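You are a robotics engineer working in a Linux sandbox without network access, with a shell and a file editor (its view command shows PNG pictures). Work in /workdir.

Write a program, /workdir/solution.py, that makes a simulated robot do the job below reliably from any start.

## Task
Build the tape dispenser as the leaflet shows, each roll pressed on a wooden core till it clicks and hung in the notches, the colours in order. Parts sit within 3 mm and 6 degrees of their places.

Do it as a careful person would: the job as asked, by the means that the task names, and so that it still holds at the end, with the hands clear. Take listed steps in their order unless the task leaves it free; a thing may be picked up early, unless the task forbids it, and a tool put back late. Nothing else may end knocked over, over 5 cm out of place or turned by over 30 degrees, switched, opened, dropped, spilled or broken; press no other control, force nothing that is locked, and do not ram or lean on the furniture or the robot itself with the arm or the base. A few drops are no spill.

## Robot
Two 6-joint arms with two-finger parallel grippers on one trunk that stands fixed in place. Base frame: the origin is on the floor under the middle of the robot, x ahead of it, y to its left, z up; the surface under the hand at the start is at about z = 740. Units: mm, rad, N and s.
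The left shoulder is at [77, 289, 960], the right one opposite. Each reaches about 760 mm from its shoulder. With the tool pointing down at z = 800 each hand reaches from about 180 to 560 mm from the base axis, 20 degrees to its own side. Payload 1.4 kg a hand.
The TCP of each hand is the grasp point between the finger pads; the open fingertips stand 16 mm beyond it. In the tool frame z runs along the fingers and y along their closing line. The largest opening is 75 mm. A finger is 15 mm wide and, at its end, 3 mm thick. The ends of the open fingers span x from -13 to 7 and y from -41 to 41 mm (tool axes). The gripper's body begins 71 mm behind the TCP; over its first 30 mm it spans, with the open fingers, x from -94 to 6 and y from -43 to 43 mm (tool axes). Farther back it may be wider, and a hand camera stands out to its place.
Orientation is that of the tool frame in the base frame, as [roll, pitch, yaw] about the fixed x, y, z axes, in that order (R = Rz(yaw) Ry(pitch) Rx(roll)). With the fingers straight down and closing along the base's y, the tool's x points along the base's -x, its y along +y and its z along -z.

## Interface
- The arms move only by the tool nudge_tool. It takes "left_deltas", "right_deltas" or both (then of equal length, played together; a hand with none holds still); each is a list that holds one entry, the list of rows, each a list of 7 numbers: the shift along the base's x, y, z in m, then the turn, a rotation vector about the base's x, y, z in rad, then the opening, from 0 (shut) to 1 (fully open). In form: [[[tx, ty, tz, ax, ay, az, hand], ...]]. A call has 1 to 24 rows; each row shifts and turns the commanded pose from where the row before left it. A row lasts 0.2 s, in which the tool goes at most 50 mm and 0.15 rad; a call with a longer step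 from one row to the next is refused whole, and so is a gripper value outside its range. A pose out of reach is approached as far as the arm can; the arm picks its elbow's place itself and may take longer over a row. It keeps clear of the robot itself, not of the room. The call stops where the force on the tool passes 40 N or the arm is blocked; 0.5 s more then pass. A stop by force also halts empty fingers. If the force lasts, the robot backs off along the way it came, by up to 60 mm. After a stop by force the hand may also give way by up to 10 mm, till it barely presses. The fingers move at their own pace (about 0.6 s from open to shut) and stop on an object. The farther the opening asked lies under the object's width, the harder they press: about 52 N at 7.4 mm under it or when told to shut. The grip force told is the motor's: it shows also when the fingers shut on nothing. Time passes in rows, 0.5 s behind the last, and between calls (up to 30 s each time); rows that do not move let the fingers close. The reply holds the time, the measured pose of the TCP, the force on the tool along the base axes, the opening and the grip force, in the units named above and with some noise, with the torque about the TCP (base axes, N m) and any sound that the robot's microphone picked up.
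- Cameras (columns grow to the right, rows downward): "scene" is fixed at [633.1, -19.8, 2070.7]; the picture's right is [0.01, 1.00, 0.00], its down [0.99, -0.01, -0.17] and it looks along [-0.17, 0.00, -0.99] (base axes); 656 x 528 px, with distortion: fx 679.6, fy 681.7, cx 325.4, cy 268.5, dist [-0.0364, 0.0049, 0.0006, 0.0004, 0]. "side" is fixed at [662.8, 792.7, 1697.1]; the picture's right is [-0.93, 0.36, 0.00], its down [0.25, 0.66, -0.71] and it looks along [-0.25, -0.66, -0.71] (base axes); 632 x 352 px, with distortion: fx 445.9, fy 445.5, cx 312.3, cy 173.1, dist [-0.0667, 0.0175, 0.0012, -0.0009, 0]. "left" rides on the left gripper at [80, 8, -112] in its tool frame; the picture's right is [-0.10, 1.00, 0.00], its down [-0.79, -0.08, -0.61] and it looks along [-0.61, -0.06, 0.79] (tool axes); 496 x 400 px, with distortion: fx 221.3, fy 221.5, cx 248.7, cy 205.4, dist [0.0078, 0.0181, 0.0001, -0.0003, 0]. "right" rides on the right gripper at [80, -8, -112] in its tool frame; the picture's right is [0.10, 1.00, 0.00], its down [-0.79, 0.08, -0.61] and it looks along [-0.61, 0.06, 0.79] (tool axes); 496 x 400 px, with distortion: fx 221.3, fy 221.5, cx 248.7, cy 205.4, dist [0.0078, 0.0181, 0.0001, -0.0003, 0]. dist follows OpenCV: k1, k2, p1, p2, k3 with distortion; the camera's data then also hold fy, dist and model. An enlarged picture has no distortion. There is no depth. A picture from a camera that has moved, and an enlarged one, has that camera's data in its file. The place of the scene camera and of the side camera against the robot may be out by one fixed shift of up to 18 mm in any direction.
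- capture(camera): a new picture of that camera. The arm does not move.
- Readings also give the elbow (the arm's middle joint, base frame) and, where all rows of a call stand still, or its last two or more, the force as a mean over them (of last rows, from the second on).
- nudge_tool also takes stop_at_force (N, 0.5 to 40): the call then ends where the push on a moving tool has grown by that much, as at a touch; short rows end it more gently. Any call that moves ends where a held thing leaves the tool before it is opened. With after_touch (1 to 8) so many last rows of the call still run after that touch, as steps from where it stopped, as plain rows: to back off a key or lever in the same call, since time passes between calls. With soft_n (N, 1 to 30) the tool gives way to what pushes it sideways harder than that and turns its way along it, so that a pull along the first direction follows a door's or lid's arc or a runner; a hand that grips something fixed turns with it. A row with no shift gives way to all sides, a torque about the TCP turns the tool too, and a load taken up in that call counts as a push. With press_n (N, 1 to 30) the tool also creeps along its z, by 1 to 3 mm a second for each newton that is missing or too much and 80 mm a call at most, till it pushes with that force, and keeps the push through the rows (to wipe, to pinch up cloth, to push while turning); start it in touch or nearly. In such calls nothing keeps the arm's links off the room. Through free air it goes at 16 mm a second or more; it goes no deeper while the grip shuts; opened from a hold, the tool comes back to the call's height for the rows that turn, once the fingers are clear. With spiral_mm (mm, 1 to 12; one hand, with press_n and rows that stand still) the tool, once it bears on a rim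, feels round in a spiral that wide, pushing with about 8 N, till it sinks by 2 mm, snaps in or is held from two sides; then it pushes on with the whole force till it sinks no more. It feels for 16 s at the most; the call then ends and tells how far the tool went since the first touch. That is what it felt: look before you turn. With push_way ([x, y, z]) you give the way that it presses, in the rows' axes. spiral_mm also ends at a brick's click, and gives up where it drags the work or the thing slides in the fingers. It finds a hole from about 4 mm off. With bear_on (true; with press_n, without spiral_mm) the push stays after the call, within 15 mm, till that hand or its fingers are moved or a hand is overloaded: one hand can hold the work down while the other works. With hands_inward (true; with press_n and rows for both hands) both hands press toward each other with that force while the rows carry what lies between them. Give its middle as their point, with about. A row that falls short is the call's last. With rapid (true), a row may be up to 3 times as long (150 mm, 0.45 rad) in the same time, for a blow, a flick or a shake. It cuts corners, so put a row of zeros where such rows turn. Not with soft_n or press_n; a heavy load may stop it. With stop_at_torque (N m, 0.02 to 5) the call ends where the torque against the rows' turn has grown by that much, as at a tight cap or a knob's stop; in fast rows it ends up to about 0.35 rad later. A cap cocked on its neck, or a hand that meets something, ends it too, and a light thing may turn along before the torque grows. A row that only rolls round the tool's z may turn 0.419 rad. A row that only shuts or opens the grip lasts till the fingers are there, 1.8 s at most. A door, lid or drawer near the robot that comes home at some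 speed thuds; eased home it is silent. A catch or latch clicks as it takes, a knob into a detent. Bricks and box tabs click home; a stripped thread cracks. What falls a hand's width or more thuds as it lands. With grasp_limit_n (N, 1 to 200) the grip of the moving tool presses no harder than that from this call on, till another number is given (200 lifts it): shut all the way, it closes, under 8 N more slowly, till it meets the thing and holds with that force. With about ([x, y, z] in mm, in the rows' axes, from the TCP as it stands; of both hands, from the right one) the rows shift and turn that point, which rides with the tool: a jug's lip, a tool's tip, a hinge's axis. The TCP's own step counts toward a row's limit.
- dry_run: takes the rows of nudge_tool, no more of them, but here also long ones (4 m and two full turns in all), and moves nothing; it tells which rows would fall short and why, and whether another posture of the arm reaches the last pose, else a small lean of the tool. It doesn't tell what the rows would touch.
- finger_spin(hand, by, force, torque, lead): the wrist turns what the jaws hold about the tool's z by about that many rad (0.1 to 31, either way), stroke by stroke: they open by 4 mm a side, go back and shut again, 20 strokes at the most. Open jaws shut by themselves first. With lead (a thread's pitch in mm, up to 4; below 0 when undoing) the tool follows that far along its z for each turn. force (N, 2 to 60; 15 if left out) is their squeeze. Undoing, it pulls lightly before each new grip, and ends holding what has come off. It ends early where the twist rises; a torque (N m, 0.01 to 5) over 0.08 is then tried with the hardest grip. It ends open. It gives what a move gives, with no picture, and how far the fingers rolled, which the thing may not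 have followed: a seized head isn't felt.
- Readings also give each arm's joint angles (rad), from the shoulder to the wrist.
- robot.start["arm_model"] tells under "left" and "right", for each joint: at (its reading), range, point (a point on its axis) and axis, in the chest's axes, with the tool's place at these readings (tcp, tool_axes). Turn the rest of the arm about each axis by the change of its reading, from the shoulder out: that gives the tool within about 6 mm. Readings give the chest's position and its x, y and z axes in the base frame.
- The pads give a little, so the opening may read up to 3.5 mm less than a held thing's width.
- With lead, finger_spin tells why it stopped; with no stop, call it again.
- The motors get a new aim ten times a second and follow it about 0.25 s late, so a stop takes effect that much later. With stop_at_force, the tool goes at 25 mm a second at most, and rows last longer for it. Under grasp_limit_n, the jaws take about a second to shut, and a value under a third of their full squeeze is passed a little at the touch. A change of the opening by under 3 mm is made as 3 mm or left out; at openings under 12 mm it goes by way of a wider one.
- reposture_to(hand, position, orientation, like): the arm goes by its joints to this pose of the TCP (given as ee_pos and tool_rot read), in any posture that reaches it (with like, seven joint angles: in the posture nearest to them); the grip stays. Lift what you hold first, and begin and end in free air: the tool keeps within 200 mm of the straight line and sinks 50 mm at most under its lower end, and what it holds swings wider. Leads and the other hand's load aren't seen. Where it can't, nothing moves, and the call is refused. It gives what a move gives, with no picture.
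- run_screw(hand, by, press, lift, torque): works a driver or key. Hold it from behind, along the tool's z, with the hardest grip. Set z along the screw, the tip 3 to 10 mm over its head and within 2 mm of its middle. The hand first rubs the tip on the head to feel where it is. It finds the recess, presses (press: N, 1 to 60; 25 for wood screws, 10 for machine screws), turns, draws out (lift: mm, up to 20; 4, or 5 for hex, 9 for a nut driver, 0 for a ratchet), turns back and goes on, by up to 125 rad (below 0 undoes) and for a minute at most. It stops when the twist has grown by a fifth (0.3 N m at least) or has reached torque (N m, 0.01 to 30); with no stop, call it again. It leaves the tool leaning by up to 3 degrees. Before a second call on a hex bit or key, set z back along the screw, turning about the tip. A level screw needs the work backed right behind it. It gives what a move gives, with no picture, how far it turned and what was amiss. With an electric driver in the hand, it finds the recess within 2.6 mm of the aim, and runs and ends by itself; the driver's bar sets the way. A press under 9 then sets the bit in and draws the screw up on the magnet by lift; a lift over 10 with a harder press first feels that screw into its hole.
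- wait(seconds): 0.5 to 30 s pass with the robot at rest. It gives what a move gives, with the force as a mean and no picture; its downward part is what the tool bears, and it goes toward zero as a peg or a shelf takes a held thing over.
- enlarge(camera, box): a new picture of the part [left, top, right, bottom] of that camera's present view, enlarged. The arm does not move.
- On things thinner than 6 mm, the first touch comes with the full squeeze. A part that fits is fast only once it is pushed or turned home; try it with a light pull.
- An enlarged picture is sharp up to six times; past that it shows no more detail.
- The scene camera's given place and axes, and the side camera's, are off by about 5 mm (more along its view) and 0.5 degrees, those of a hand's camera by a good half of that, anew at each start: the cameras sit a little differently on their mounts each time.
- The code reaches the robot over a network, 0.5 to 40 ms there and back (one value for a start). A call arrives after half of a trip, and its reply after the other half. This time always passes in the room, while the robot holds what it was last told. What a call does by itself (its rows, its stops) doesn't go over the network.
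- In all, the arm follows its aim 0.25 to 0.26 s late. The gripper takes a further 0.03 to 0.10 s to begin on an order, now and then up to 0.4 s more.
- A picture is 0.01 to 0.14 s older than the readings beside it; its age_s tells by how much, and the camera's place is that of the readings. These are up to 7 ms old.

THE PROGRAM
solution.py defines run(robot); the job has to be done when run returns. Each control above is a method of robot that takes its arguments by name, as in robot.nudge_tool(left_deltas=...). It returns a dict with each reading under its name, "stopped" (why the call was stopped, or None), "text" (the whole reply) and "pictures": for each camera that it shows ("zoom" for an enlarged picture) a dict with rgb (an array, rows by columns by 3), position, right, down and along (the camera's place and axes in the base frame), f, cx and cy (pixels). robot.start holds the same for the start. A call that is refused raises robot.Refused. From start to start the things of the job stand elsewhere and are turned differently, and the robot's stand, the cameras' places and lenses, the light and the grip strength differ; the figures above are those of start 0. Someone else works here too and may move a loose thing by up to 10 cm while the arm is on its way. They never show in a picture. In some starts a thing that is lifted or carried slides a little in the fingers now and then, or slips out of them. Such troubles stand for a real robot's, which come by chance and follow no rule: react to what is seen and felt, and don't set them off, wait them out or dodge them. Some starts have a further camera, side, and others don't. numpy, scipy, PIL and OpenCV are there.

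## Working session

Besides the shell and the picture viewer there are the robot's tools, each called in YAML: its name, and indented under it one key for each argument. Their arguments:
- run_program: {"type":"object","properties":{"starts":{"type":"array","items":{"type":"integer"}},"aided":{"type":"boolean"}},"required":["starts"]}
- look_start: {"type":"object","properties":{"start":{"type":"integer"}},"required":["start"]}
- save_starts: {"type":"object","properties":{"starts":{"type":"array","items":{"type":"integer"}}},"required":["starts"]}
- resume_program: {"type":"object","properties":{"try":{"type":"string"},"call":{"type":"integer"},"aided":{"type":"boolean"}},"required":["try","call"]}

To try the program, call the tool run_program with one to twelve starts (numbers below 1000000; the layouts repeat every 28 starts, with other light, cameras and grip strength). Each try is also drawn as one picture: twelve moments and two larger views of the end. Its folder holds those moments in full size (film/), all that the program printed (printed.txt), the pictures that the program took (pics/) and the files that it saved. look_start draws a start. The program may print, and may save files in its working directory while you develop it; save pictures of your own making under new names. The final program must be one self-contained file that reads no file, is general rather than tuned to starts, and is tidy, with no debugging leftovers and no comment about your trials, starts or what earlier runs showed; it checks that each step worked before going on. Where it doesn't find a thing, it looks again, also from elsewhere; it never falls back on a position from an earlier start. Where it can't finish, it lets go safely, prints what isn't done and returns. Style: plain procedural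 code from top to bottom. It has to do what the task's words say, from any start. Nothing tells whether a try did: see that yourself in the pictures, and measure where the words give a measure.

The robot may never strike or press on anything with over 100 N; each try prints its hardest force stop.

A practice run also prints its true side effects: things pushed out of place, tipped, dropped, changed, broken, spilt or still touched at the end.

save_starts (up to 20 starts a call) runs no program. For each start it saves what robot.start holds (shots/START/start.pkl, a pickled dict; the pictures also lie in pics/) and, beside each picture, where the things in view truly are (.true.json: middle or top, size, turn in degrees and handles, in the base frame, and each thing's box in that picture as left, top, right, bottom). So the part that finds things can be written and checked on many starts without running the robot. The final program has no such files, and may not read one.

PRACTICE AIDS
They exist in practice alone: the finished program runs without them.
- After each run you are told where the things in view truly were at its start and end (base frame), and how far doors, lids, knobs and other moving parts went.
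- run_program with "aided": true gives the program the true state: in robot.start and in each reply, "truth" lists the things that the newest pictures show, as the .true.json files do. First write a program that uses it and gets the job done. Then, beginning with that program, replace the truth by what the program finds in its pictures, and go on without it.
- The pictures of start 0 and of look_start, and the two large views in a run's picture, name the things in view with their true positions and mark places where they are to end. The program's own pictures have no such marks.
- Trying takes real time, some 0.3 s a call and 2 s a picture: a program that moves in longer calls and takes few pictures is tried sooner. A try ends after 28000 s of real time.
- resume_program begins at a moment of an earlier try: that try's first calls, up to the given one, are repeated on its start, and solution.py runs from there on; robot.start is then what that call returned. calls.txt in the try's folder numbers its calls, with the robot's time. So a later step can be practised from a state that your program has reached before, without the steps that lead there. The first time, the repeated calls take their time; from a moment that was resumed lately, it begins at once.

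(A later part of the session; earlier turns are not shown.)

run_program:
  starts: [1000,1001,1002,1003,1004,1005,1006,1007,1008,1009,1010,1011]

```text
start 1000: the program ran to its end; ended at 910 s after 511 calls; force stops 0; side effects: none; picture: runs/037_start1000/film.png
truly, at the start (base frame, mm): dispenser base middle [457.0, -109.0, 748.0], turned -134.0 degrees; notched cheek middle [659.0, 72.0, 772.0], turned -135.0 degrees; notched cheek middle [634.0, 47.0, 772.0], turned -135.0 degrees; notched cheek middle [608.0, 21.0, 772.0], turned -135.0 degrees; notched cheek middle [583.0, -4.0, 772.0], turned -135.0 degrees; notched cheek middle [557.0, -30.0, 772.0], turned -135.0 degrees; combed rail middle [520.0, 88.0, 757.0], turned -135.0 degrees; wooden core middle [237.0, -161.0, 754.0], turned 78.0 degrees; wooden core middle [334.0, -303.0, 761.0], turned -135.0 degrees; wooden core middle [327.0, -147.0, 754.0], turned -143.0 degrees; wooden core middle [284.0, -252.0, 761.0], turned -135.0 degrees; red tape roll middle [298.0, -396.0, 747.0], turned 84.0 degrees; yellow tape roll middle [291.0, -73.0, 747.0], turned -86.0 degrees; green tape roll middle [192.0, -248.0, 747.0], turned -105.0 degrees; blue tape roll middle [393.0, -29.0, 747.0], turned 115.0 degrees; leaflet middle [587.0, -248.0, 873.0], turned -135.0 degrees
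truly, at the end (base frame, mm): dispenser base middle [457.0, -109.0, 748.0], turned -134.0 degrees; notched cheek middle [497.0, -67.0, 774.0], turned -134.0 degrees; notched cheek middle [477.0, -88.0, 774.0], turned -134.0 degrees; notched cheek middle [457.0, -109.0, 774.0], turned -134.0 degrees; notched cheek middle [437.0, -129.0, 774.0], turned -134.0 degrees; notched cheek middle [416.0, -150.0, 774.0], turned -134.0 degrees; combed rail middle [433.0, -86.0, 786.0], turned -134.0 degrees; wooden core middle [455.0, -127.0, 786.0], turned -44.0 degrees; wooden core middle [475.0, -107.0, 786.0], turned 135.0 degrees; wooden core middle [434.0, -148.0, 786.0], turned -44.0 degrees; wooden core middle [495.0, -86.0, 786.0], turned 136.0 degrees; red tape roll middle [495.0, -86.0, 786.0], turned -44.0 degrees; yellow tape roll middle [475.0, -107.0, 786.0], turned 135.0 degrees; green tape roll middle [455.0, -127.0, 786.0], turned 136.0 degrees; blue tape roll middle [434.0, -148.0, 786.0], turned -44.0 degrees; green paper block middle [128.0, -486.0, 755.0], turned -136.0 degrees
mishap: the blue roll is not where it was
the dispenser is built

start 1001: the program ran to its end; ended at 922 s after 532 calls; force stops 0; side effects: none; picture: runs/037_start1001/film.png
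truly, at the start (base frame, mm): dispenser base middle [506.0, 61.0, 748.0], turned -92.0 degrees; notched cheek middle [515.0, 317.0, 772.0], turned -90.0 degrees; notched cheek middle [515.0, 281.0, 772.0], turned -90.0 degrees; notched cheek middle [515.0, 245.0, 772.0], turned -90.0 degrees; notched cheek middle [515.0, 209.0, 772.0], turned -90.0 degrees; notched cheek middle [515.0, 173.0, 772.0], turned -90.0 degrees; combed rail middle [405.0, 230.0, 757.0], turned -90.0 degrees; wooden core middle [385.0, -103.0, 754.0], turned -17.0 degrees; wooden core middle [444.0, -112.0, 756.0], turned -138.0 degrees; wooden core middle [612.0, -285.0, 754.0], turned -66.0 degrees; wooden core middle [479.0, -178.0, 761.0], turned -90.0 degrees; red tape roll middle [540.0, -273.0, 747.0], turned 65.0 degrees; yellow tape roll middle [387.0, 95.0, 747.0], turned -107.0 degrees; green tape roll middle [352.0, -245.0, 747.0], turned -99.0 degrees; blue tape roll middle [352.0, 18.0, 747.0], turned 102.0 degrees; front cover middle [397.0, -454.0, 755.0], turned -89.0 degrees
truly, at the end (base frame, mm): dispenser base middle [506.0, 61.0, 748.0], turned -92.0 degrees; notched cheek middle [508.0, 119.0, 774.0], turned -92.0 degrees; notched cheek middle [507.0, 90.0, 774.0], turned -92.0 degrees; notched cheek middle [505.0, 61.0, 774.0], turned -92.0 degrees; notched cheek middle [505.0, 32.0, 774.0], turned -92.0 degrees; notched cheek middle [504.0, 3.0, 774.0], turned -93.0 degrees; combed rail middle [473.0, 62.0, 786.0], turned -92.0 degrees; wooden core middle [519.0, 75.0, 786.0], turned 177.0 degrees; wooden core middle [517.0, 46.0, 786.0], turned 178.0 degrees; wooden core middle [517.0, 17.0, 786.0], turned 179.0 degrees; wooden core middle [520.0, 103.0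, 786.0], turned -2.0 degrees; red tape roll middle [520.0, 103.0, 786.0], turned 178.0 degrees; yellow tape roll middle [519.0, 75.0, 786.0], turned 177.0 degrees; green tape roll middle [517.0, 46.0, 786.0], turned 178.0 degrees; blue tape roll middle [517.0, 17.0, 786.0], turned -1.0 degrees; orange paper block middle [385.0, -535.0, 755.0], turned -91.0 degrees
the dispenser is built

start 1002: the program ran to its end; ended at 984 s after 557 calls; force stops 0; side effects: none; picture: runs/037_start1002/film.png
truly, at the start (base frame, mm): dispenser base middle [495.0, -49.0, 748.0], turned 129.0 degrees; notched cheek middle [694.0, 107.0, 772.0], turned -135.0 degrees; notched cheek middle [669.0, 82.0, 772.0], turned -135.0 degrees; notched cheek middle [643.0, 57.0, 772.0], turned -135.0 degrees; notched cheek middle [618.0, 31.0, 772.0], turned -135.0 degrees; notched cheek middle [593.0, 6.0, 772.0], turned -135.0 degrees; combed rail middle [555.0, 124.0, 757.0], turned -135.0 degrees; wooden core middle [424.0, -214.0, 761.0], turned -135.0 degrees; wooden core middle [370.0, -268.0, 761.0], turned -135.0 degrees; wooden core middle [344.0, 2.0, 754.0], turned -1.0 degrees; wooden core middle [340.0, -94.0, 754.0], turned -36.0 degrees; red tape roll middle [334.0, -364.0, 747.0], turned -12.0 degrees; yellow tape roll middle [513.0, 188.0, 747.0], turned 114.0 degrees; green tape roll middle [188.0, -218.0, 747.0], turned -157.0 degrees; blue tape roll middle [265.0, -73.0, 747.0], turned -142.0 degrees; leaflet middle [623.0, -213.0, 873.0], turned -135.0 degrees
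truly, at the end (base frame, mm): dispenser base middle [470.0, -48.0, 748.0], turned -136.0 degrees; notched cheek middle [512.0, -8.0, 774.0], turned -136.0 degrees; notched cheek middle [491.0, -28.0, 774.0], turned -136.0 degrees; notched cheek middle [470.0, -48.0, 774.0], turned -136.0 degrees; notched cheek middle [449.0, -68.0, 775.0], turned -136.0 degrees; notched cheek middle [428.0, -88.0, 775.0], turned -136.0 degrees; combed rail middle [447.0, -25.0, 786.0], turned -136.0 degrees; wooden core middle [510.0, -27.0, 786.0], turned 134.0 degrees; wooden core middle [489.0, -46.0, 786.0], turned -45.0 degrees; wooden core middle [468.0, -67.0, 786.0], turned 134.0 degrees; wooden core middle [446.0, -87.0, 786.0], turned 133.0 degrees; red tape roll middle [510.0, -27.0, 786.0], turned -46.0 degrees; yellow tape roll middle [489.0, -46.0, 786.0], turned 135.0 degrees; green tape roll middle [468.0, -67.0, 786.0], turned 134.0 degrees; blue tape roll middle [446.0, -87.0, 786.0], turned 134.0 degrees; green paper block middle [163.0, -451.0, 755.0], turned -136.0 degrees
mishap: the blue roll is not where it was
the dispenser is built

start 1003: the program ran to its end; ended at 977 s after 553 calls; force stops 0; side effects: none; picture: runs/037_start1003/film.png
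truly, at the start (base frame, mm): dispenser base middle [493.0, -97.0, 748.0], turned -126.0 degrees; notched cheek middle [694.0, 107.0, 772.0], turned -135.0 degrees; notched cheek middle [669.0, 82.0, 772.0], turned -135.0 degrees; notched cheek middle [643.0, 57.0, 772.0], turned -135.0 degrees; notched cheek middle [618.0, 31.0, 772.0], turned -135.0 degrees; notched cheek middle [593.0, 6.0, 772.0], turned -135.0 degrees; combed rail middle [555.0, 124.0, 757.0], turned -135.0 degrees; wooden core middle [370.0, -267.0, 761.0], turned -154.0 degrees; wooden core middle [279.0, -135.0, 754.0], turned -17.0 degrees; wooden core middle [373.0, -163.0, 761.0], turned -135.0 degrees; wooden core middle [417.0, 5.0, 754.0], turned -45.0 degrees; red tape roll middle [362.0, -386.0, 747.0], turned 31.0 degrees; yellow tape roll middle [445.0, 87.0, 747.0], turned -75.0 degrees; green tape roll middle [209.0, -228.0, 747.0], turned -127.0 degrees; blue tape roll middle [383.0, -46.0, 747.0], turned 144.0 degrees; leaflet middle [613.0, -224.0, 873.0], turned -135.0 degrees
truly, at the end (base frame, mm): dispenser base middle [491.0, -94.0, 748.0], turned -126.0 degrees; notched cheek middle [524.0, -47.0, 774.0], turned -125.0 degrees; notched cheek middle [507.0, -70.0, 775.0], turned -125.0 degrees; notched cheek middle [490.0, -94.0, 774.0], turned -126.0 degrees; notched cheek middle [474.0, -117.0, 774.0], turned -125.0 degrees; notched cheek middle [457.0, -141.0, 774.0], turned -126.0 degrees; combed rail middle [464.0, -75.0, 786.0], turned -126.0 degrees; wooden core middle [509.0, -90.0, 786.0], turned 144.0 degrees; wooden core middle [492.0, -112.0, 786.0], turned 144.0 degrees; wooden core middle [526.0, -65.0, 786.0], turned -36.0 degrees; wooden core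 middle [476.0, -136.0, 786.0], turned -36.0 degrees; red tape roll middle [526.0, -65.0, 786.0], turned 144.0 degrees; yellow tape roll middle [509.0, -90.0, 786.0], turned 144.0 degrees; green tape roll middle [492.0, -112.0, 786.0], turned 144.0 degrees; blue tape roll middle [476.0, -136.0, 786.0], turned 144.0 degrees; green paper block middle [163.0, -451.0, 755.0], turned -136.0 degrees
the dispenser is built

start 1004: the program ran to its end; ended at 933 s after 493 calls; force stops 0; side effects: none; picture: runs/037_start1004/film.png
truly, at the start (base frame, mm): dispenser base middle [467.0, -63.0, 748.0], turned -132.0 degrees; notched cheek middle [659.0, 143.0, 772.0], turned -135.0 degrees; notched cheek middle [634.0, 117.0, 772.0], turned -135.0 degrees; notched cheek middle [608.0, 92.0, 772.0], turned -135.0 degrees; notched cheek middle [583.0, 66.0, 772.0], turned -135.0 degrees; notched cheek middle [557.0, 41.0, 772.0], turned -135.0 degrees; combed rail middle [520.0, 159.0, 757.0], turned -135.0 degrees; wooden core middle [388.0, -179.0, 761.0], turned -135.0 degrees; wooden core middle [336.0, -315.0, 754.0], turned -17.0 degrees; wooden core middle [366.0, -416.0, 754.0], turned 106.0 degrees; wooden core middle [280.0, -135.0, 756.0], turned -89.0 degrees; red tape roll middle [194.0, -195.0, 747.0], turned -113.0 degrees; yellow tape roll middle [368.0, 6.0, 747.0], turned -112.0 degrees; green tape roll middle [262.0, -14.0, 747.0], turned -57.0 degrees; blue tape roll middle [401.0, 95.0, 747.0], turned -163.0 degrees; leaflet middle [587.0, -177.0, 873.0], turned -135.0 degrees
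truly, at the end (base frame, mm): dispenser base middle [467.0, -63.0, 748.0], turned -132.0 degrees; notched cheek middle [506.0, -21.0, 775.0], turned -132.0 degrees; notched cheek middle [487.0, -42.0, 774.0], turned -132.0 degrees; notched cheek middle [467.0, -63.0, 774.0], turned -133.0 degrees; notched cheek middle [447.0, -84.0, 774.0], turned -133.0 degrees; notched cheek middle [428.0, -106.0, 774.0], turned -132.0 degrees; combed rail middle [443.0, -41.0, 786.0], turned -133.0 degrees; wooden core middle [505.0, -39.0, 786.0], turned -42.0 degrees; wooden core middle [486.0, -62.0, 786.0], turned 136.0 degrees; wooden core middle [446.0, -104.0, 786.0], turned 137.0 degrees; wooden core middle [466.0, -82.0, 786.0], turned 137.0 degrees; red tape roll middle [505.0, -39.0, 786.0], turned 138.0 degrees; yellow tape roll middle [486.0, -62.0, 786.0], turned 136.0 degrees; green tape roll middle [466.0, -82.0, 786.0], turned 138.0 degrees; blue tape roll middle [446.0, -104.0, 786.0], turned 137.0 degrees; leaflet middle [107.0, -658.0, 873.0], turned -135.0 degrees
the dispenser is built

start 1005: the program ran to its end; ended at 1063 s after 597 calls; force stops 0; side effects: none; picture: runs/037_start1005/film.png
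truly, at the start (base frame, mm): dispenser base middle [511.0, -83.0, 748.0], turned -138.0 degrees; notched cheek middle [694.0, 107.0, 772.0], turned -135.0 degrees; notched cheek middle [669.0, 82.0, 772.0], turned -135.0 degrees; notched cheek middle [643.0, 57.0, 772.0], turned -135.0 degrees; notched cheek middle [618.0, 31.0, 772.0], turned -135.0 degrees; notched cheek middle [593.0, 6.0, 772.0], turned -135.0 degrees; combed rail middle [555.0, 124.0, 757.0], turned -135.0 degrees; wooden core middle [347.0, 19.0, 754.0], turned -179.0 degrees; wooden core middle [327.0, -88.0, 754.0], turned -92.0 degrees; wooden core middle [425.0, -394.0, 754.0], turned 117.0 degrees; wooden core middle [353.0, -433.0, 754.0], turned -93.0 degrees; red tape roll middle [346.0, -333.0, 747.0], turned -55.0 degrees; yellow tape roll middle [437.0, 69.0, 747.0], turned 76.0 degrees; green tape roll middle [234.0, -268.0, 747.0], turned -40.0 degrees; blue tape roll middle [262.0, -160.0, 747.0], turned -128.0 degrees; pink paper block middle [232.0, -404.0, 755.0], turned -136.0 degrees
truly, at the end (base frame, mm): dispenser base middle [511.0, -83.0, 748.0], turned -138.0 degrees; notched cheek middle [554.0, -44.0, 774.0], turned -138.0 degrees; notched cheek middle [533.0, -64.0, 774.0], turned -138.0 degrees; notched cheek middle [511.0, -83.0, 774.0], turned -138.0 degrees; notched cheek middle [490.0, -102.0, 774.0], turned -138.0 degrees; notched cheek middle [468.0, -122.0, 774.0], turned -138.0 degrees; combed rail middle [489.0, -58.0, 786.0], turned -138.0 degrees; wooden core middle [531.0, -82.0, 786.0], turned 132.0 degrees; wooden core middle [551.0, -62.0, 786.0], turned 133.0 degrees; wooden core middle [487.0, -121.0, 786.0], turned 133.0 degrees; wooden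 core middle [508.0, -101.0, 786.0], turned -49.0 degrees; red tape roll middle [551.0, -62.0, 786.0], turned 133.0 degrees; yellow tape roll middle [531.0, -82.0, 786.0], turned 132.0 degrees; green tape roll middle [508.0, -101.0, 786.0], turned -49.0 degrees; blue tape roll middle [487.0, -121.0, 786.0], turned 133.0 degrees; green paper block middle [163.0, -451.0, 755.0], turned -136.0 degrees
the dispenser is built

start 1006: the program ran to its end; ended at 1095 s after 607 calls; force stops 0; side effects: none; picture: runs/037_start1006/film.png
truly, at the start (base frame, mm): dispenser base middle [448.0, -19.0, 748.0], turned -40.0 degrees; notched cheek middle [659.0, 143.0, 772.0], turned -135.0 degrees; notched cheek middle [634.0, 117.0, 772.0], turned -135.0 degrees; notched cheek middle [608.0, 92.0, 772.0], turned -135.0 degrees; notched cheek middle [583.0, 66.0, 772.0], turned -135.0 degrees; notched cheek middle [557.0, 41.0, 772.0], turned -135.0 degrees; combed rail middle [520.0, 159.0, 757.0], turned -135.0 degrees; wooden core middle [404.0, 133.0, 754.0], turned -130.0 degrees; wooden core middle [244.0, -218.0, 754.0], turned 104.0 degrees; wooden core middle [425.0, -129.0, 754.0], turned -148.0 degrees; wooden core middle [275.0, -127.0, 754.0], turned 158.0 degrees; red tape roll middle [285.0, -284.0, 747.0], turned -122.0 degrees; yellow tape roll middle [306.0, -60.0, 747.0], turned -132.0 degrees; green tape roll middle [331.0, -357.0, 747.0], turned -167.0 degrees; blue tape roll middle [269.0, 2.0, 747.0], turned -123.0 degrees; leaflet middle [587.0, -177.0, 873.0], turned -135.0 degrees
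truly, at the end (base frame, mm): dispenser base middle [423.0, -4.0, 748.0], turned -135.0 degrees; notched cheek middle [464.0, 37.0, 774.0], turned -135.0 degrees; notched cheek middle [443.0, 17.0, 774.0], turned -136.0 degrees; notched cheek middle [422.0, -3.0, 774.0], turned -135.0 degrees; notched cheek middle [402.0, -24.0, 774.0], turned -135.0 degrees; notched cheek middle [382.0, -44.0, 774.0], turned -135.0 degrees; combed rail middle [399.0, 20.0, 786.0], turned -135.0 degrees; wooden core middle [400.0, -43.0, 786.0], turned -45.0 degrees; wooden core middle [441.0, -2.0, 786.0], turned -45.0 degrees; wooden core middle [461.0, 19.0, 786.0], turned 134.0 degrees; wooden core middle [420.0, -23.0, 786.0], turned 136.0 degrees; red tape roll middle [461.0, 19.0, 786.0], turned 134.0 degrees; yellow tape roll middle [441.0, -2.0, 786.0], turned 135.0 degrees; green tape roll middle [420.0, -23.0, 786.0], turned 136.0 degrees; blue tape roll middle [400.0, -43.0, 786.0], turned 135.0 degrees; leaflet middle [107.0, -658.0, 873.0], turned -135.0 degrees
the dispenser is built

start 1007: the program ran to its end; ended at 996 s after 542 calls; force stops 0; side effects: none; picture: runs/037_start1007/film.png
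truly, at the start (base frame, mm): dispenser base middle [363.0, 171.0, 748.0], turned -84.0 degrees; notched cheek middle [365.0, 467.0, 772.0], turned -90.0 degrees; notched cheek middle [365.0, 431.0, 772.0], turned -90.0 degrees; notched cheek middle [365.0, 395.0, 772.0], turned -90.0 degrees; notched cheek middle [365.0, 359.0, 772.0], turned -90.0 degrees; notched cheek middle [365.0, 323.0, 772.0], turned -90.0 degrees; combed rail middle [255.0, 380.0, 757.0], turned -90.0 degrees; wooden core middle [419.0, -122.0, 754.0], turned 54.0 degrees; wooden core middle [323.0, -108.0, 754.0], turned -2.0 degrees; wooden core middle [186.0, 56.0, 754.0], turned -42.0 degrees; wooden core middle [329.0, -28.0, 761.0], turned -90.0 degrees; red tape roll middle [541.0, -101.0, 747.0], turned -37.0 degrees; yellow tape roll middle [244.0, 252.0, 747.0], turned 117.0 degrees; green tape roll middle [261.0, -12.0, 747.0], turned 68.0 degrees; blue tape roll middle [226.0, 154.0, 747.0], turned -27.0 degrees; leaflet middle [541.0, 190.0, 873.0], turned -90.0 degrees
truly, at the end (base frame, mm): dispenser base middle [363.0, 171.0, 748.0], turned -84.0 degrees; notched cheek middle [357.0, 228.0, 774.0], turned -84.0 degrees; notched cheek middle [360.0, 200.0, 774.0], turned -84.0 degrees; notched cheek middle [363.0, 171.0, 774.0], turned -84.0 degrees; notched cheek middle [366.0, 143.0, 775.0], turned -83.0 degrees; notched cheek middle [369.0, 113.0, 775.0], turned -84.0 degrees; combed rail middle [330.0, 167.0, 786.0], turned -84.0 degrees; wooden core middle [377.0, 158.0, 786.0], turned 6.0 degrees; wooden core middle [373.0, 186.0, 786.0], turned 6.0 degrees; wooden core middle [380.0, 128.0, 786.0], turned -174.0 degrees; wooden core middle [371.0, 215.0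, 786.0], turned 6.0 degrees; red tape roll middle [371.0, 215.0, 786.0], turned 6.0 degrees; yellow tape roll middle [373.0, 186.0, 786.0], turned 6.0 degrees; green tape roll middle [377.0, 158.0, 786.0], turned -173.0 degrees; blue tape roll middle [380.0, 128.0, 786.0], turned 7.0 degrees; thumb nut middle [215.0, -464.0, 747.0], turned -90.0 degrees
the dispenser is built

start 1008: the program ran to its end; ended at 617 s after 335 calls; force stops 12, the hardest at 43 N; side effects: none; picture: runs/037_start1008/film.png
truly, at the start (base frame, mm): dispenser base middle [426.0, -74.0, 748.0], turned -136.0 degrees; notched cheek middle [624.0, 107.0, 772.0], turned -135.0 degrees; notched cheek middle [598.0, 82.0, 772.0], turned -135.0 degrees; notched cheek middle [573.0, 57.0, 772.0], turned -135.0 degrees; notched cheek middle [547.0, 31.0, 772.0], turned -135.0 degrees; notched cheek middle [522.0, 6.0, 772.0], turned -135.0 degrees; combed rail middle [484.0, 124.0, 757.0], turned -135.0 degrees; wooden core middle [302.0, 24.0, 754.0], turned 118.0 degrees; wooden core middle [271.0, -331.0, 754.0], turned -2.0 degrees; wooden core middle [377.0, 44.0, 754.0], turned 98.0 degrees; wooden core middle [377.0, 135.0, 754.0], turned 51.0 degrees; red tape roll middle [368.0, -408.0, 747.0], turned 143.0 degrees; yellow tape roll middle [230.0, -55.0, 747.0], turned 105.0 degrees; green tape roll middle [205.0, -292.0, 747.0], turned -139.0 degrees; blue tape roll middle [187.0, -154.0, 747.0], turned -127.0 degrees; leaflet middle [558.0, -211.0, 873.0], turned -136.0 degrees
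truly, at the end (base frame, mm): dispenser base middle [426.0, -74.0, 748.0], turned -136.0 degrees; notched cheek middle [467.0, -34.0, 774.0], turned -136.0 degrees; notched cheek middle [446.0, -54.0, 774.0], turned -136.0 degrees; notched cheek middle [425.0, -74.0, 774.0], turned -136.0 degrees; notched cheek middle [404.0, -94.0, 774.0], turned -136.0 degrees; notched cheek middle [384.0, -114.0, 774.0], turned -136.0 degrees; combed rail middle [402.0, -50.0, 786.0], turned -136.0 degrees; wooden core middle [352.0, -214.0, 761.0], turned 78.0 degrees; wooden core middle [271.0, -331.0, 754.0], turned -2.0 degrees; wooden core middle [377.0, 44.0, 754.0], turned 98.0 degrees; wooden core middle [377.0, 135.0, 754.0], turned 51.0 degrees; red tape roll middle [368.0, -408.0, 747.0], turned 143.0 degrees; yellow tape roll middle [230.0, -55.0, 747.0], turned 105.0 degrees; green tape roll middle [205.0, -292.0, 747.0], turned -139.0 degrees; blue tape roll middle [187.0, -154.0, 747.0], turned -127.0 degrees; pink paper block middle [162.0, -404.0, 755.0], turned -136.0 degrees
mishap: the right arm is held up on its way
mishap: the right arm is held up on its way
mishap: the right arm is held up on its way
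mishap: the right arm is held up on its way
mishap: the right arm is held up on its way
mishap: the right arm is held up on its way
not done: pressing the red roll onto a core, hanging the red roll, pressing the yellow roll onto a core, hanging the yellow roll, pressing the green roll onto a core, hanging the green roll, pressing the blue roll onto a core, hanging the blue roll

start 1009: the program ran to its end; ended at 1028 s after 594 calls; force stops 0; side effects: none; picture: runs/037_start1009/film.png
truly, at the start (base frame, mm): dispenser base middle [491.0, -152.0, 748.0], turned -135.0 degrees; notched cheek middle [694.0, 37.0, 772.0], turned -135.0 degrees; notched cheek middle [669.0, 11.0, 772.0], turned -135.0 degrees; notched cheek middle [643.0, -14.0, 772.0], turned -135.0 degrees; notched cheek middle [618.0, -40.0, 772.0], turned -135.0 degrees; notched cheek middle [593.0, -65.0, 772.0], turned -135.0 degrees; combed rail middle [555.0, 53.0, 757.0], turned -135.0 degrees; wooden core middle [459.0, -419.0, 754.0], turned 142.0 degrees; wooden core middle [370.0, -339.0, 761.0], turned -135.0 degrees; wooden core middle [394.0, -121.0, 754.0], turned -136.0 degrees; wooden core middle [319.0, -288.0, 761.0], turned -135.0 degrees; red tape roll middle [322.0, -445.0, 747.0], turned -75.0 degrees; yellow tape roll middle [335.0, -82.0, 747.0], turned 62.0 degrees; green tape roll middle [255.0, -364.0, 747.0], turned -109.0 degrees; blue tape roll middle [431.0, -18.0, 747.0], turned -145.0 degrees; pink paper block middle [232.0, -475.0, 755.0], turned -136.0 degrees
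truly, at the end (base frame, mm): dispenser base middle [490.0, -150.0, 748.0], turned -136.0 degrees; notched cheek middle [531.0, -109.0, 774.0], turned -136.0 degrees; notched cheek middle [510.0, -129.0, 774.0], turned -136.0 degrees; notched cheek middle [489.0, -149.0, 774.0], turned -136.0 degrees; notched cheek middle [469.0, -169.0, 774.0], turned -136.0 degrees; notched cheek middle [448.0, -189.0, 774.0], turned -136.0 degrees; combed rail middle [466.0, -126.0, 786.0], turned -136.0 degrees; wooden core middle [467.0, -188.0, 786.0], turned -46.0 degrees; wooden core middle [507.0, -148.0, 786.0], turned 133.0 degrees; wooden core middle [487.0, -168.0, 786.0], turned -46.0 degrees; wooden core middle [529.0, -127.0, 786.0], turned 134.0 degrees; red tape roll middle [529.0, -127.0, 786.0], turned 134.0 degrees; yellow tape roll middle [507.0, -148.0, 786.0], turned -47.0 degrees; green tape roll middle [487.0, -168.0, 786.0], turned 134.0 degrees; blue tape roll middle [467.0, -188.0, 786.0], turned -46.0 degrees; pink paper block middle [232.0, -475.0, 755.0], turned -136.0 degrees
the dispenser is built

start 1010: the program ran to its end; ended at 951 s after 541 calls; force stops 0; side effects: none; picture: runs/037_start1010/film.png
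truly, at the start (base frame, mm): dispenser base middle [486.0, -37.0, 748.0], turned -66.0 degrees; notched cheek middle [694.0, 107.0, 772.0], turned -135.0 degrees; notched cheek middle [669.0, 82.0, 772.0], turned -135.0 degrees; notched cheek middle [643.0, 57.0, 772.0], turned -135.0 degrees; notched cheek middle [618.0, 31.0, 772.0], turned -135.0 degrees; notched cheek middle [593.0, 6.0, 772.0], turned -135.0 degrees; combed rail middle [555.0, 124.0, 757.0], turned -135.0 degrees; wooden core middle [424.0, -214.0, 761.0], turned -135.0 degrees; wooden core middle [370.0, -268.0, 761.0], turned -135.0 degrees; wooden core middle [383.0, -123.0, 756.0], turned 85.0 degrees; wooden core middle [364.0, -399.0, 754.0], turned -12.0 degrees; red tape roll middle [287.0, -319.0, 747.0], turned -106.0 degrees; yellow tape roll middle [344.0, 24.0, 747.0], turned 73.0 degrees; green tape roll middle [224.0, -220.0, 747.0], turned -119.0 degrees; blue tape roll middle [299.0, -101.0, 747.0], turned -139.0 degrees; leaflet middle [623.0, -213.0, 873.0], turned -135.0 degrees
truly, at the end (base frame, mm): dispenser base middle [472.0, -50.0, 748.0], turned -135.0 degrees; notched cheek middle [513.0, -10.0, 775.0], turned -135.0 degrees; notched cheek middle [493.0, -31.0, 774.0], turned -135.0 degrees; notched cheek middle [472.0, -51.0, 774.0], turned -135.0 degrees; notched cheek middle [452.0, -71.0, 775.0], turned -135.0 degrees; notched cheek middle [431.0, -92.0, 774.0], turned -135.0 degrees; combed rail middle [449.0, -27.0, 786.0], turned -135.0 degrees; wooden core middle [512.0, -29.0, 786.0], turned 137.0 degrees; wooden core middle [491.0, -49.0, 786.0], turned 135.0 degrees; wooden core middle [449.0, -90.0, 786.0], turned -45.0 degrees; wooden core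 middle [470.0, -69.0, 786.0], turned -46.0 degrees; red tape roll middle [512.0, -29.0, 786.0], turned -44.0 degrees; yellow tape roll middle [491.0, -49.0, 786.0], turned -45.0 degrees; green tape roll middle [470.0, -69.0, 786.0], turned 135.0 degrees; blue tape roll middle [449.0, -90.0, 786.0], turned 137.0 degrees; green paper block middle [163.0, -451.0, 755.0], turned -136.0 degrees
mishap: the yellow roll is not where it was
the dispenser is built

start 1011: the program ran to its end; ended at 1062 s after 607 calls; force stops 0; side effects: none; picture: runs/037_start1011/film.png
truly, at the start (base frame, mm): dispenser base middle [497.0, -149.0, 748.0], turned -138.0 degrees; notched cheek middle [694.0, 37.0, 772.0], turned -135.0 degrees; notched cheek middle [669.0, 11.0, 772.0], turned -135.0 degrees; notched cheek middle [643.0, -14.0, 772.0], turned -135.0 degrees; notched cheek middle [618.0, -40.0, 772.0], turned -135.0 degrees; notched cheek middle [593.0, -65.0, 772.0], turned -135.0 degrees; combed rail middle [555.0, 53.0, 757.0], turned -135.0 degrees; wooden core middle [430.0, -453.0, 754.0], turned 8.0 degrees; wooden core middle [278.0, -150.0, 754.0], turned -42.0 degrees; wooden core middle [358.0, -129.0, 754.0], turned -78.0 degrees; wooden core middle [298.0, -82.0, 754.0], turned 162.0 degrees; red tape roll middle [301.0, -416.0, 747.0], turned 3.0 degrees; yellow tape roll middle [423.0, -20.0, 747.0], turned -98.0 degrees; green tape roll middle [261.0, -330.0, 747.0], turned -160.0 degrees; blue tape roll middle [221.0, -208.0, 747.0], turned -115.0 degrees; leaflet middle [623.0, -283.0, 873.0], turned -135.0 degrees
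truly, at the end (base frame, mm): dispenser base middle [474.0, -141.0, 748.0], turned -135.0 degrees; notched cheek middle [515.0, -100.0, 774.0], turned -135.0 degrees; notched cheek middle [494.0, -121.0, 774.0], turned -135.0 degrees; notched cheek middle [474.0, -141.0, 774.0], turned -135.0 degrees; notched cheek middle [454.0, -161.0, 774.0], turned -135.0 degrees; notched cheek middle [433.0, -182.0, 774.0], turned -135.0 degrees; combed rail middle [451.0, -118.0, 786.0], turned -135.0 degrees; wooden core middle [452.0, -181.0, 786.0], turned 135.0 degrees; wooden core middle [493.0, -140.0, 786.0], turned 135.0 degrees; wooden core middle [473.0, -160.0, 786.0], turned 136.0 degrees; wooden core middle [513.0, -119.0, 786.0], turned 135.0 degrees; red tape roll middle [513.0, -119.0, 786.0], turned -45.0 degrees; yellow tape roll middle [493.0, -140.0, 786.0], turned 135.0 degrees; green tape roll middle [473.0, -160.0, 786.0], turned 136.0 degrees; blue tape roll middle [452.0, -181.0, 786.0], turned 134.0 degrees; green paper block middle [163.0, -522.0, 755.0], turned -136.0 degrees
the dispenser is built
```

```bash
cd /workdir; ls runs/037_start1008 runs/037_start1008/film; ls runs/037_start1008/pics | tail -30 | tr '\n' ' '; tail -95 runs/037_start1008/calls.txt | cut -c1-200
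```

```text
runs/037_start1008:
calls.txt
film
film.png
pics
printed.txt
solution.py

runs/037_start1008/film:
00_0s.png
01_34s.png
02_61s.png
03_84s.png
04_110s.png
05_167s.png
06_196s.png
07_247s.png
08_310s.png
09_403s.png
10_501s.png
11_617s.png
329_zoom.json 329_zoom.png 330_zoom.json 330_zoom.png 331_zoom.json 331_zoom.png 343_zoom.json 343_zoom.png 344_zoom.json 344_zoom.png 345_zoom.json 345_zoom.png 346_zoom.json 346_zoom.png 347_zoom.json 347_zoom.png 348_zoom.json 348_zoom.png 360_zoom.json 360_zoom.png 361_zoom.json 361_zoom.png 362_zoom.json 362_zoom.png 363_zoom.json 363_zoom.png 364_zoom.json 364_zoom.png 365_zoom.json 365_zoom.png 241 431.7 s enlarge
242 434.6 s nudge_tool
243 435.5 s nudge_tool
244 437.9 s nudge_tool
245 437.9 s enlarge
246 439.5 s nudge_tool
247 446.1 s nudge_tool
248 451.4 s nudge_tool
249 453.4 s nudge_tool
250 454.1 s reposture_to
251 455.6 s nudge_tool
252 456.4 s reposture_to
253 458.3 s nudge_tool
254 459.0 s reposture_to
255 464.4 s nudge_tool
256 465.1 s nudge_tool
257 465.1 s enlarge
258 465.2 s enlarge
259 465.2 s enlarge
260 465.2 s enlarge
261 465.3 s enlarge
262 465.3 s enlarge
263 469.7 s nudge_tool
264 475.6 s nudge_tool
265 479.1 s nudge_tool
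266 479.8 s reposture_to
267 481.1 s nudge_tool
268 481.8 s reposture_to
269 485.8 s nudge_tool
270 486.6 s reposture_to
271 491.8 s nudge_tool
272 491.8 s enlarge
273 491.8 s enlarge
274 491.9 s enlarge
275 491.9 s enlarge
276 491.9 s enlarge
277 491.9 s enlarge
278 495.5 s nudge_tool
279 501.2 s nudge_tool
280 504.7 s nudge_tool
281 505.5 s reposture_to
282 511.1 s nudge_tool
283 511.9 s reposture_to
284 513.7 s nudge_tool
285 514.5 s reposture_to
286 519.9 s nudge_tool
287 521.4 s nudge_tool
288 521.5 s enlarge
289 521.5 s enlarge
290 521.5 s enlarge
291 521.5 s enlarge
292 521.6 s enlarge
293 521.6 s enlarge
294 525.2 s nudge_tool
295 531.1 s nudge_tool
296 535.4 s nudge_tool
297 536.2 s reposture_to
298 540.4 s nudge_tool
299 541.2 s reposture_to
300 542.7 s nudge_tool
301 543.5 s reposture_to
302 548.9 s nudge_tool
303 550.5 s nudge_tool
304 550.5 s enlarge
305 550.5 s enlarge
306 550.5 s enlarge
307 550.5 s enlarge
308 550.6 s enlarge
309 550.6 s enlarge
310 554.7 s nudge_tool
311 560.5 s nudge_tool
312 564.0 s nudge_tool
313 564.7 s reposture_to
314 568.7 s nudge_tool
315 569.4 s reposture_to
316 574.2 s nudge_tool
317 575.0 s reposture_to
318 580.5 s nudge_tool
319 583.6 s nudge_tool
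320 583.6 s enlarge
321 583.6 s enlarge
322 583.6 s enlarge
323 583.7 s enlarge
324 583.7 s enlarge
325 583.7 s enlarge
326 587.0 s nudge_tool
327 593.0 s nudge_tool
328 596.4 s nudge_tool
329 597.1 s reposture_to
330 601.1 s nudge_tool
331 601.8 s reposture_to
332 606.9 s nudge_tool
333 607.7 s reposture_to
334 613.1 s nudge_tool
335 616.7 s nudge_tool
```

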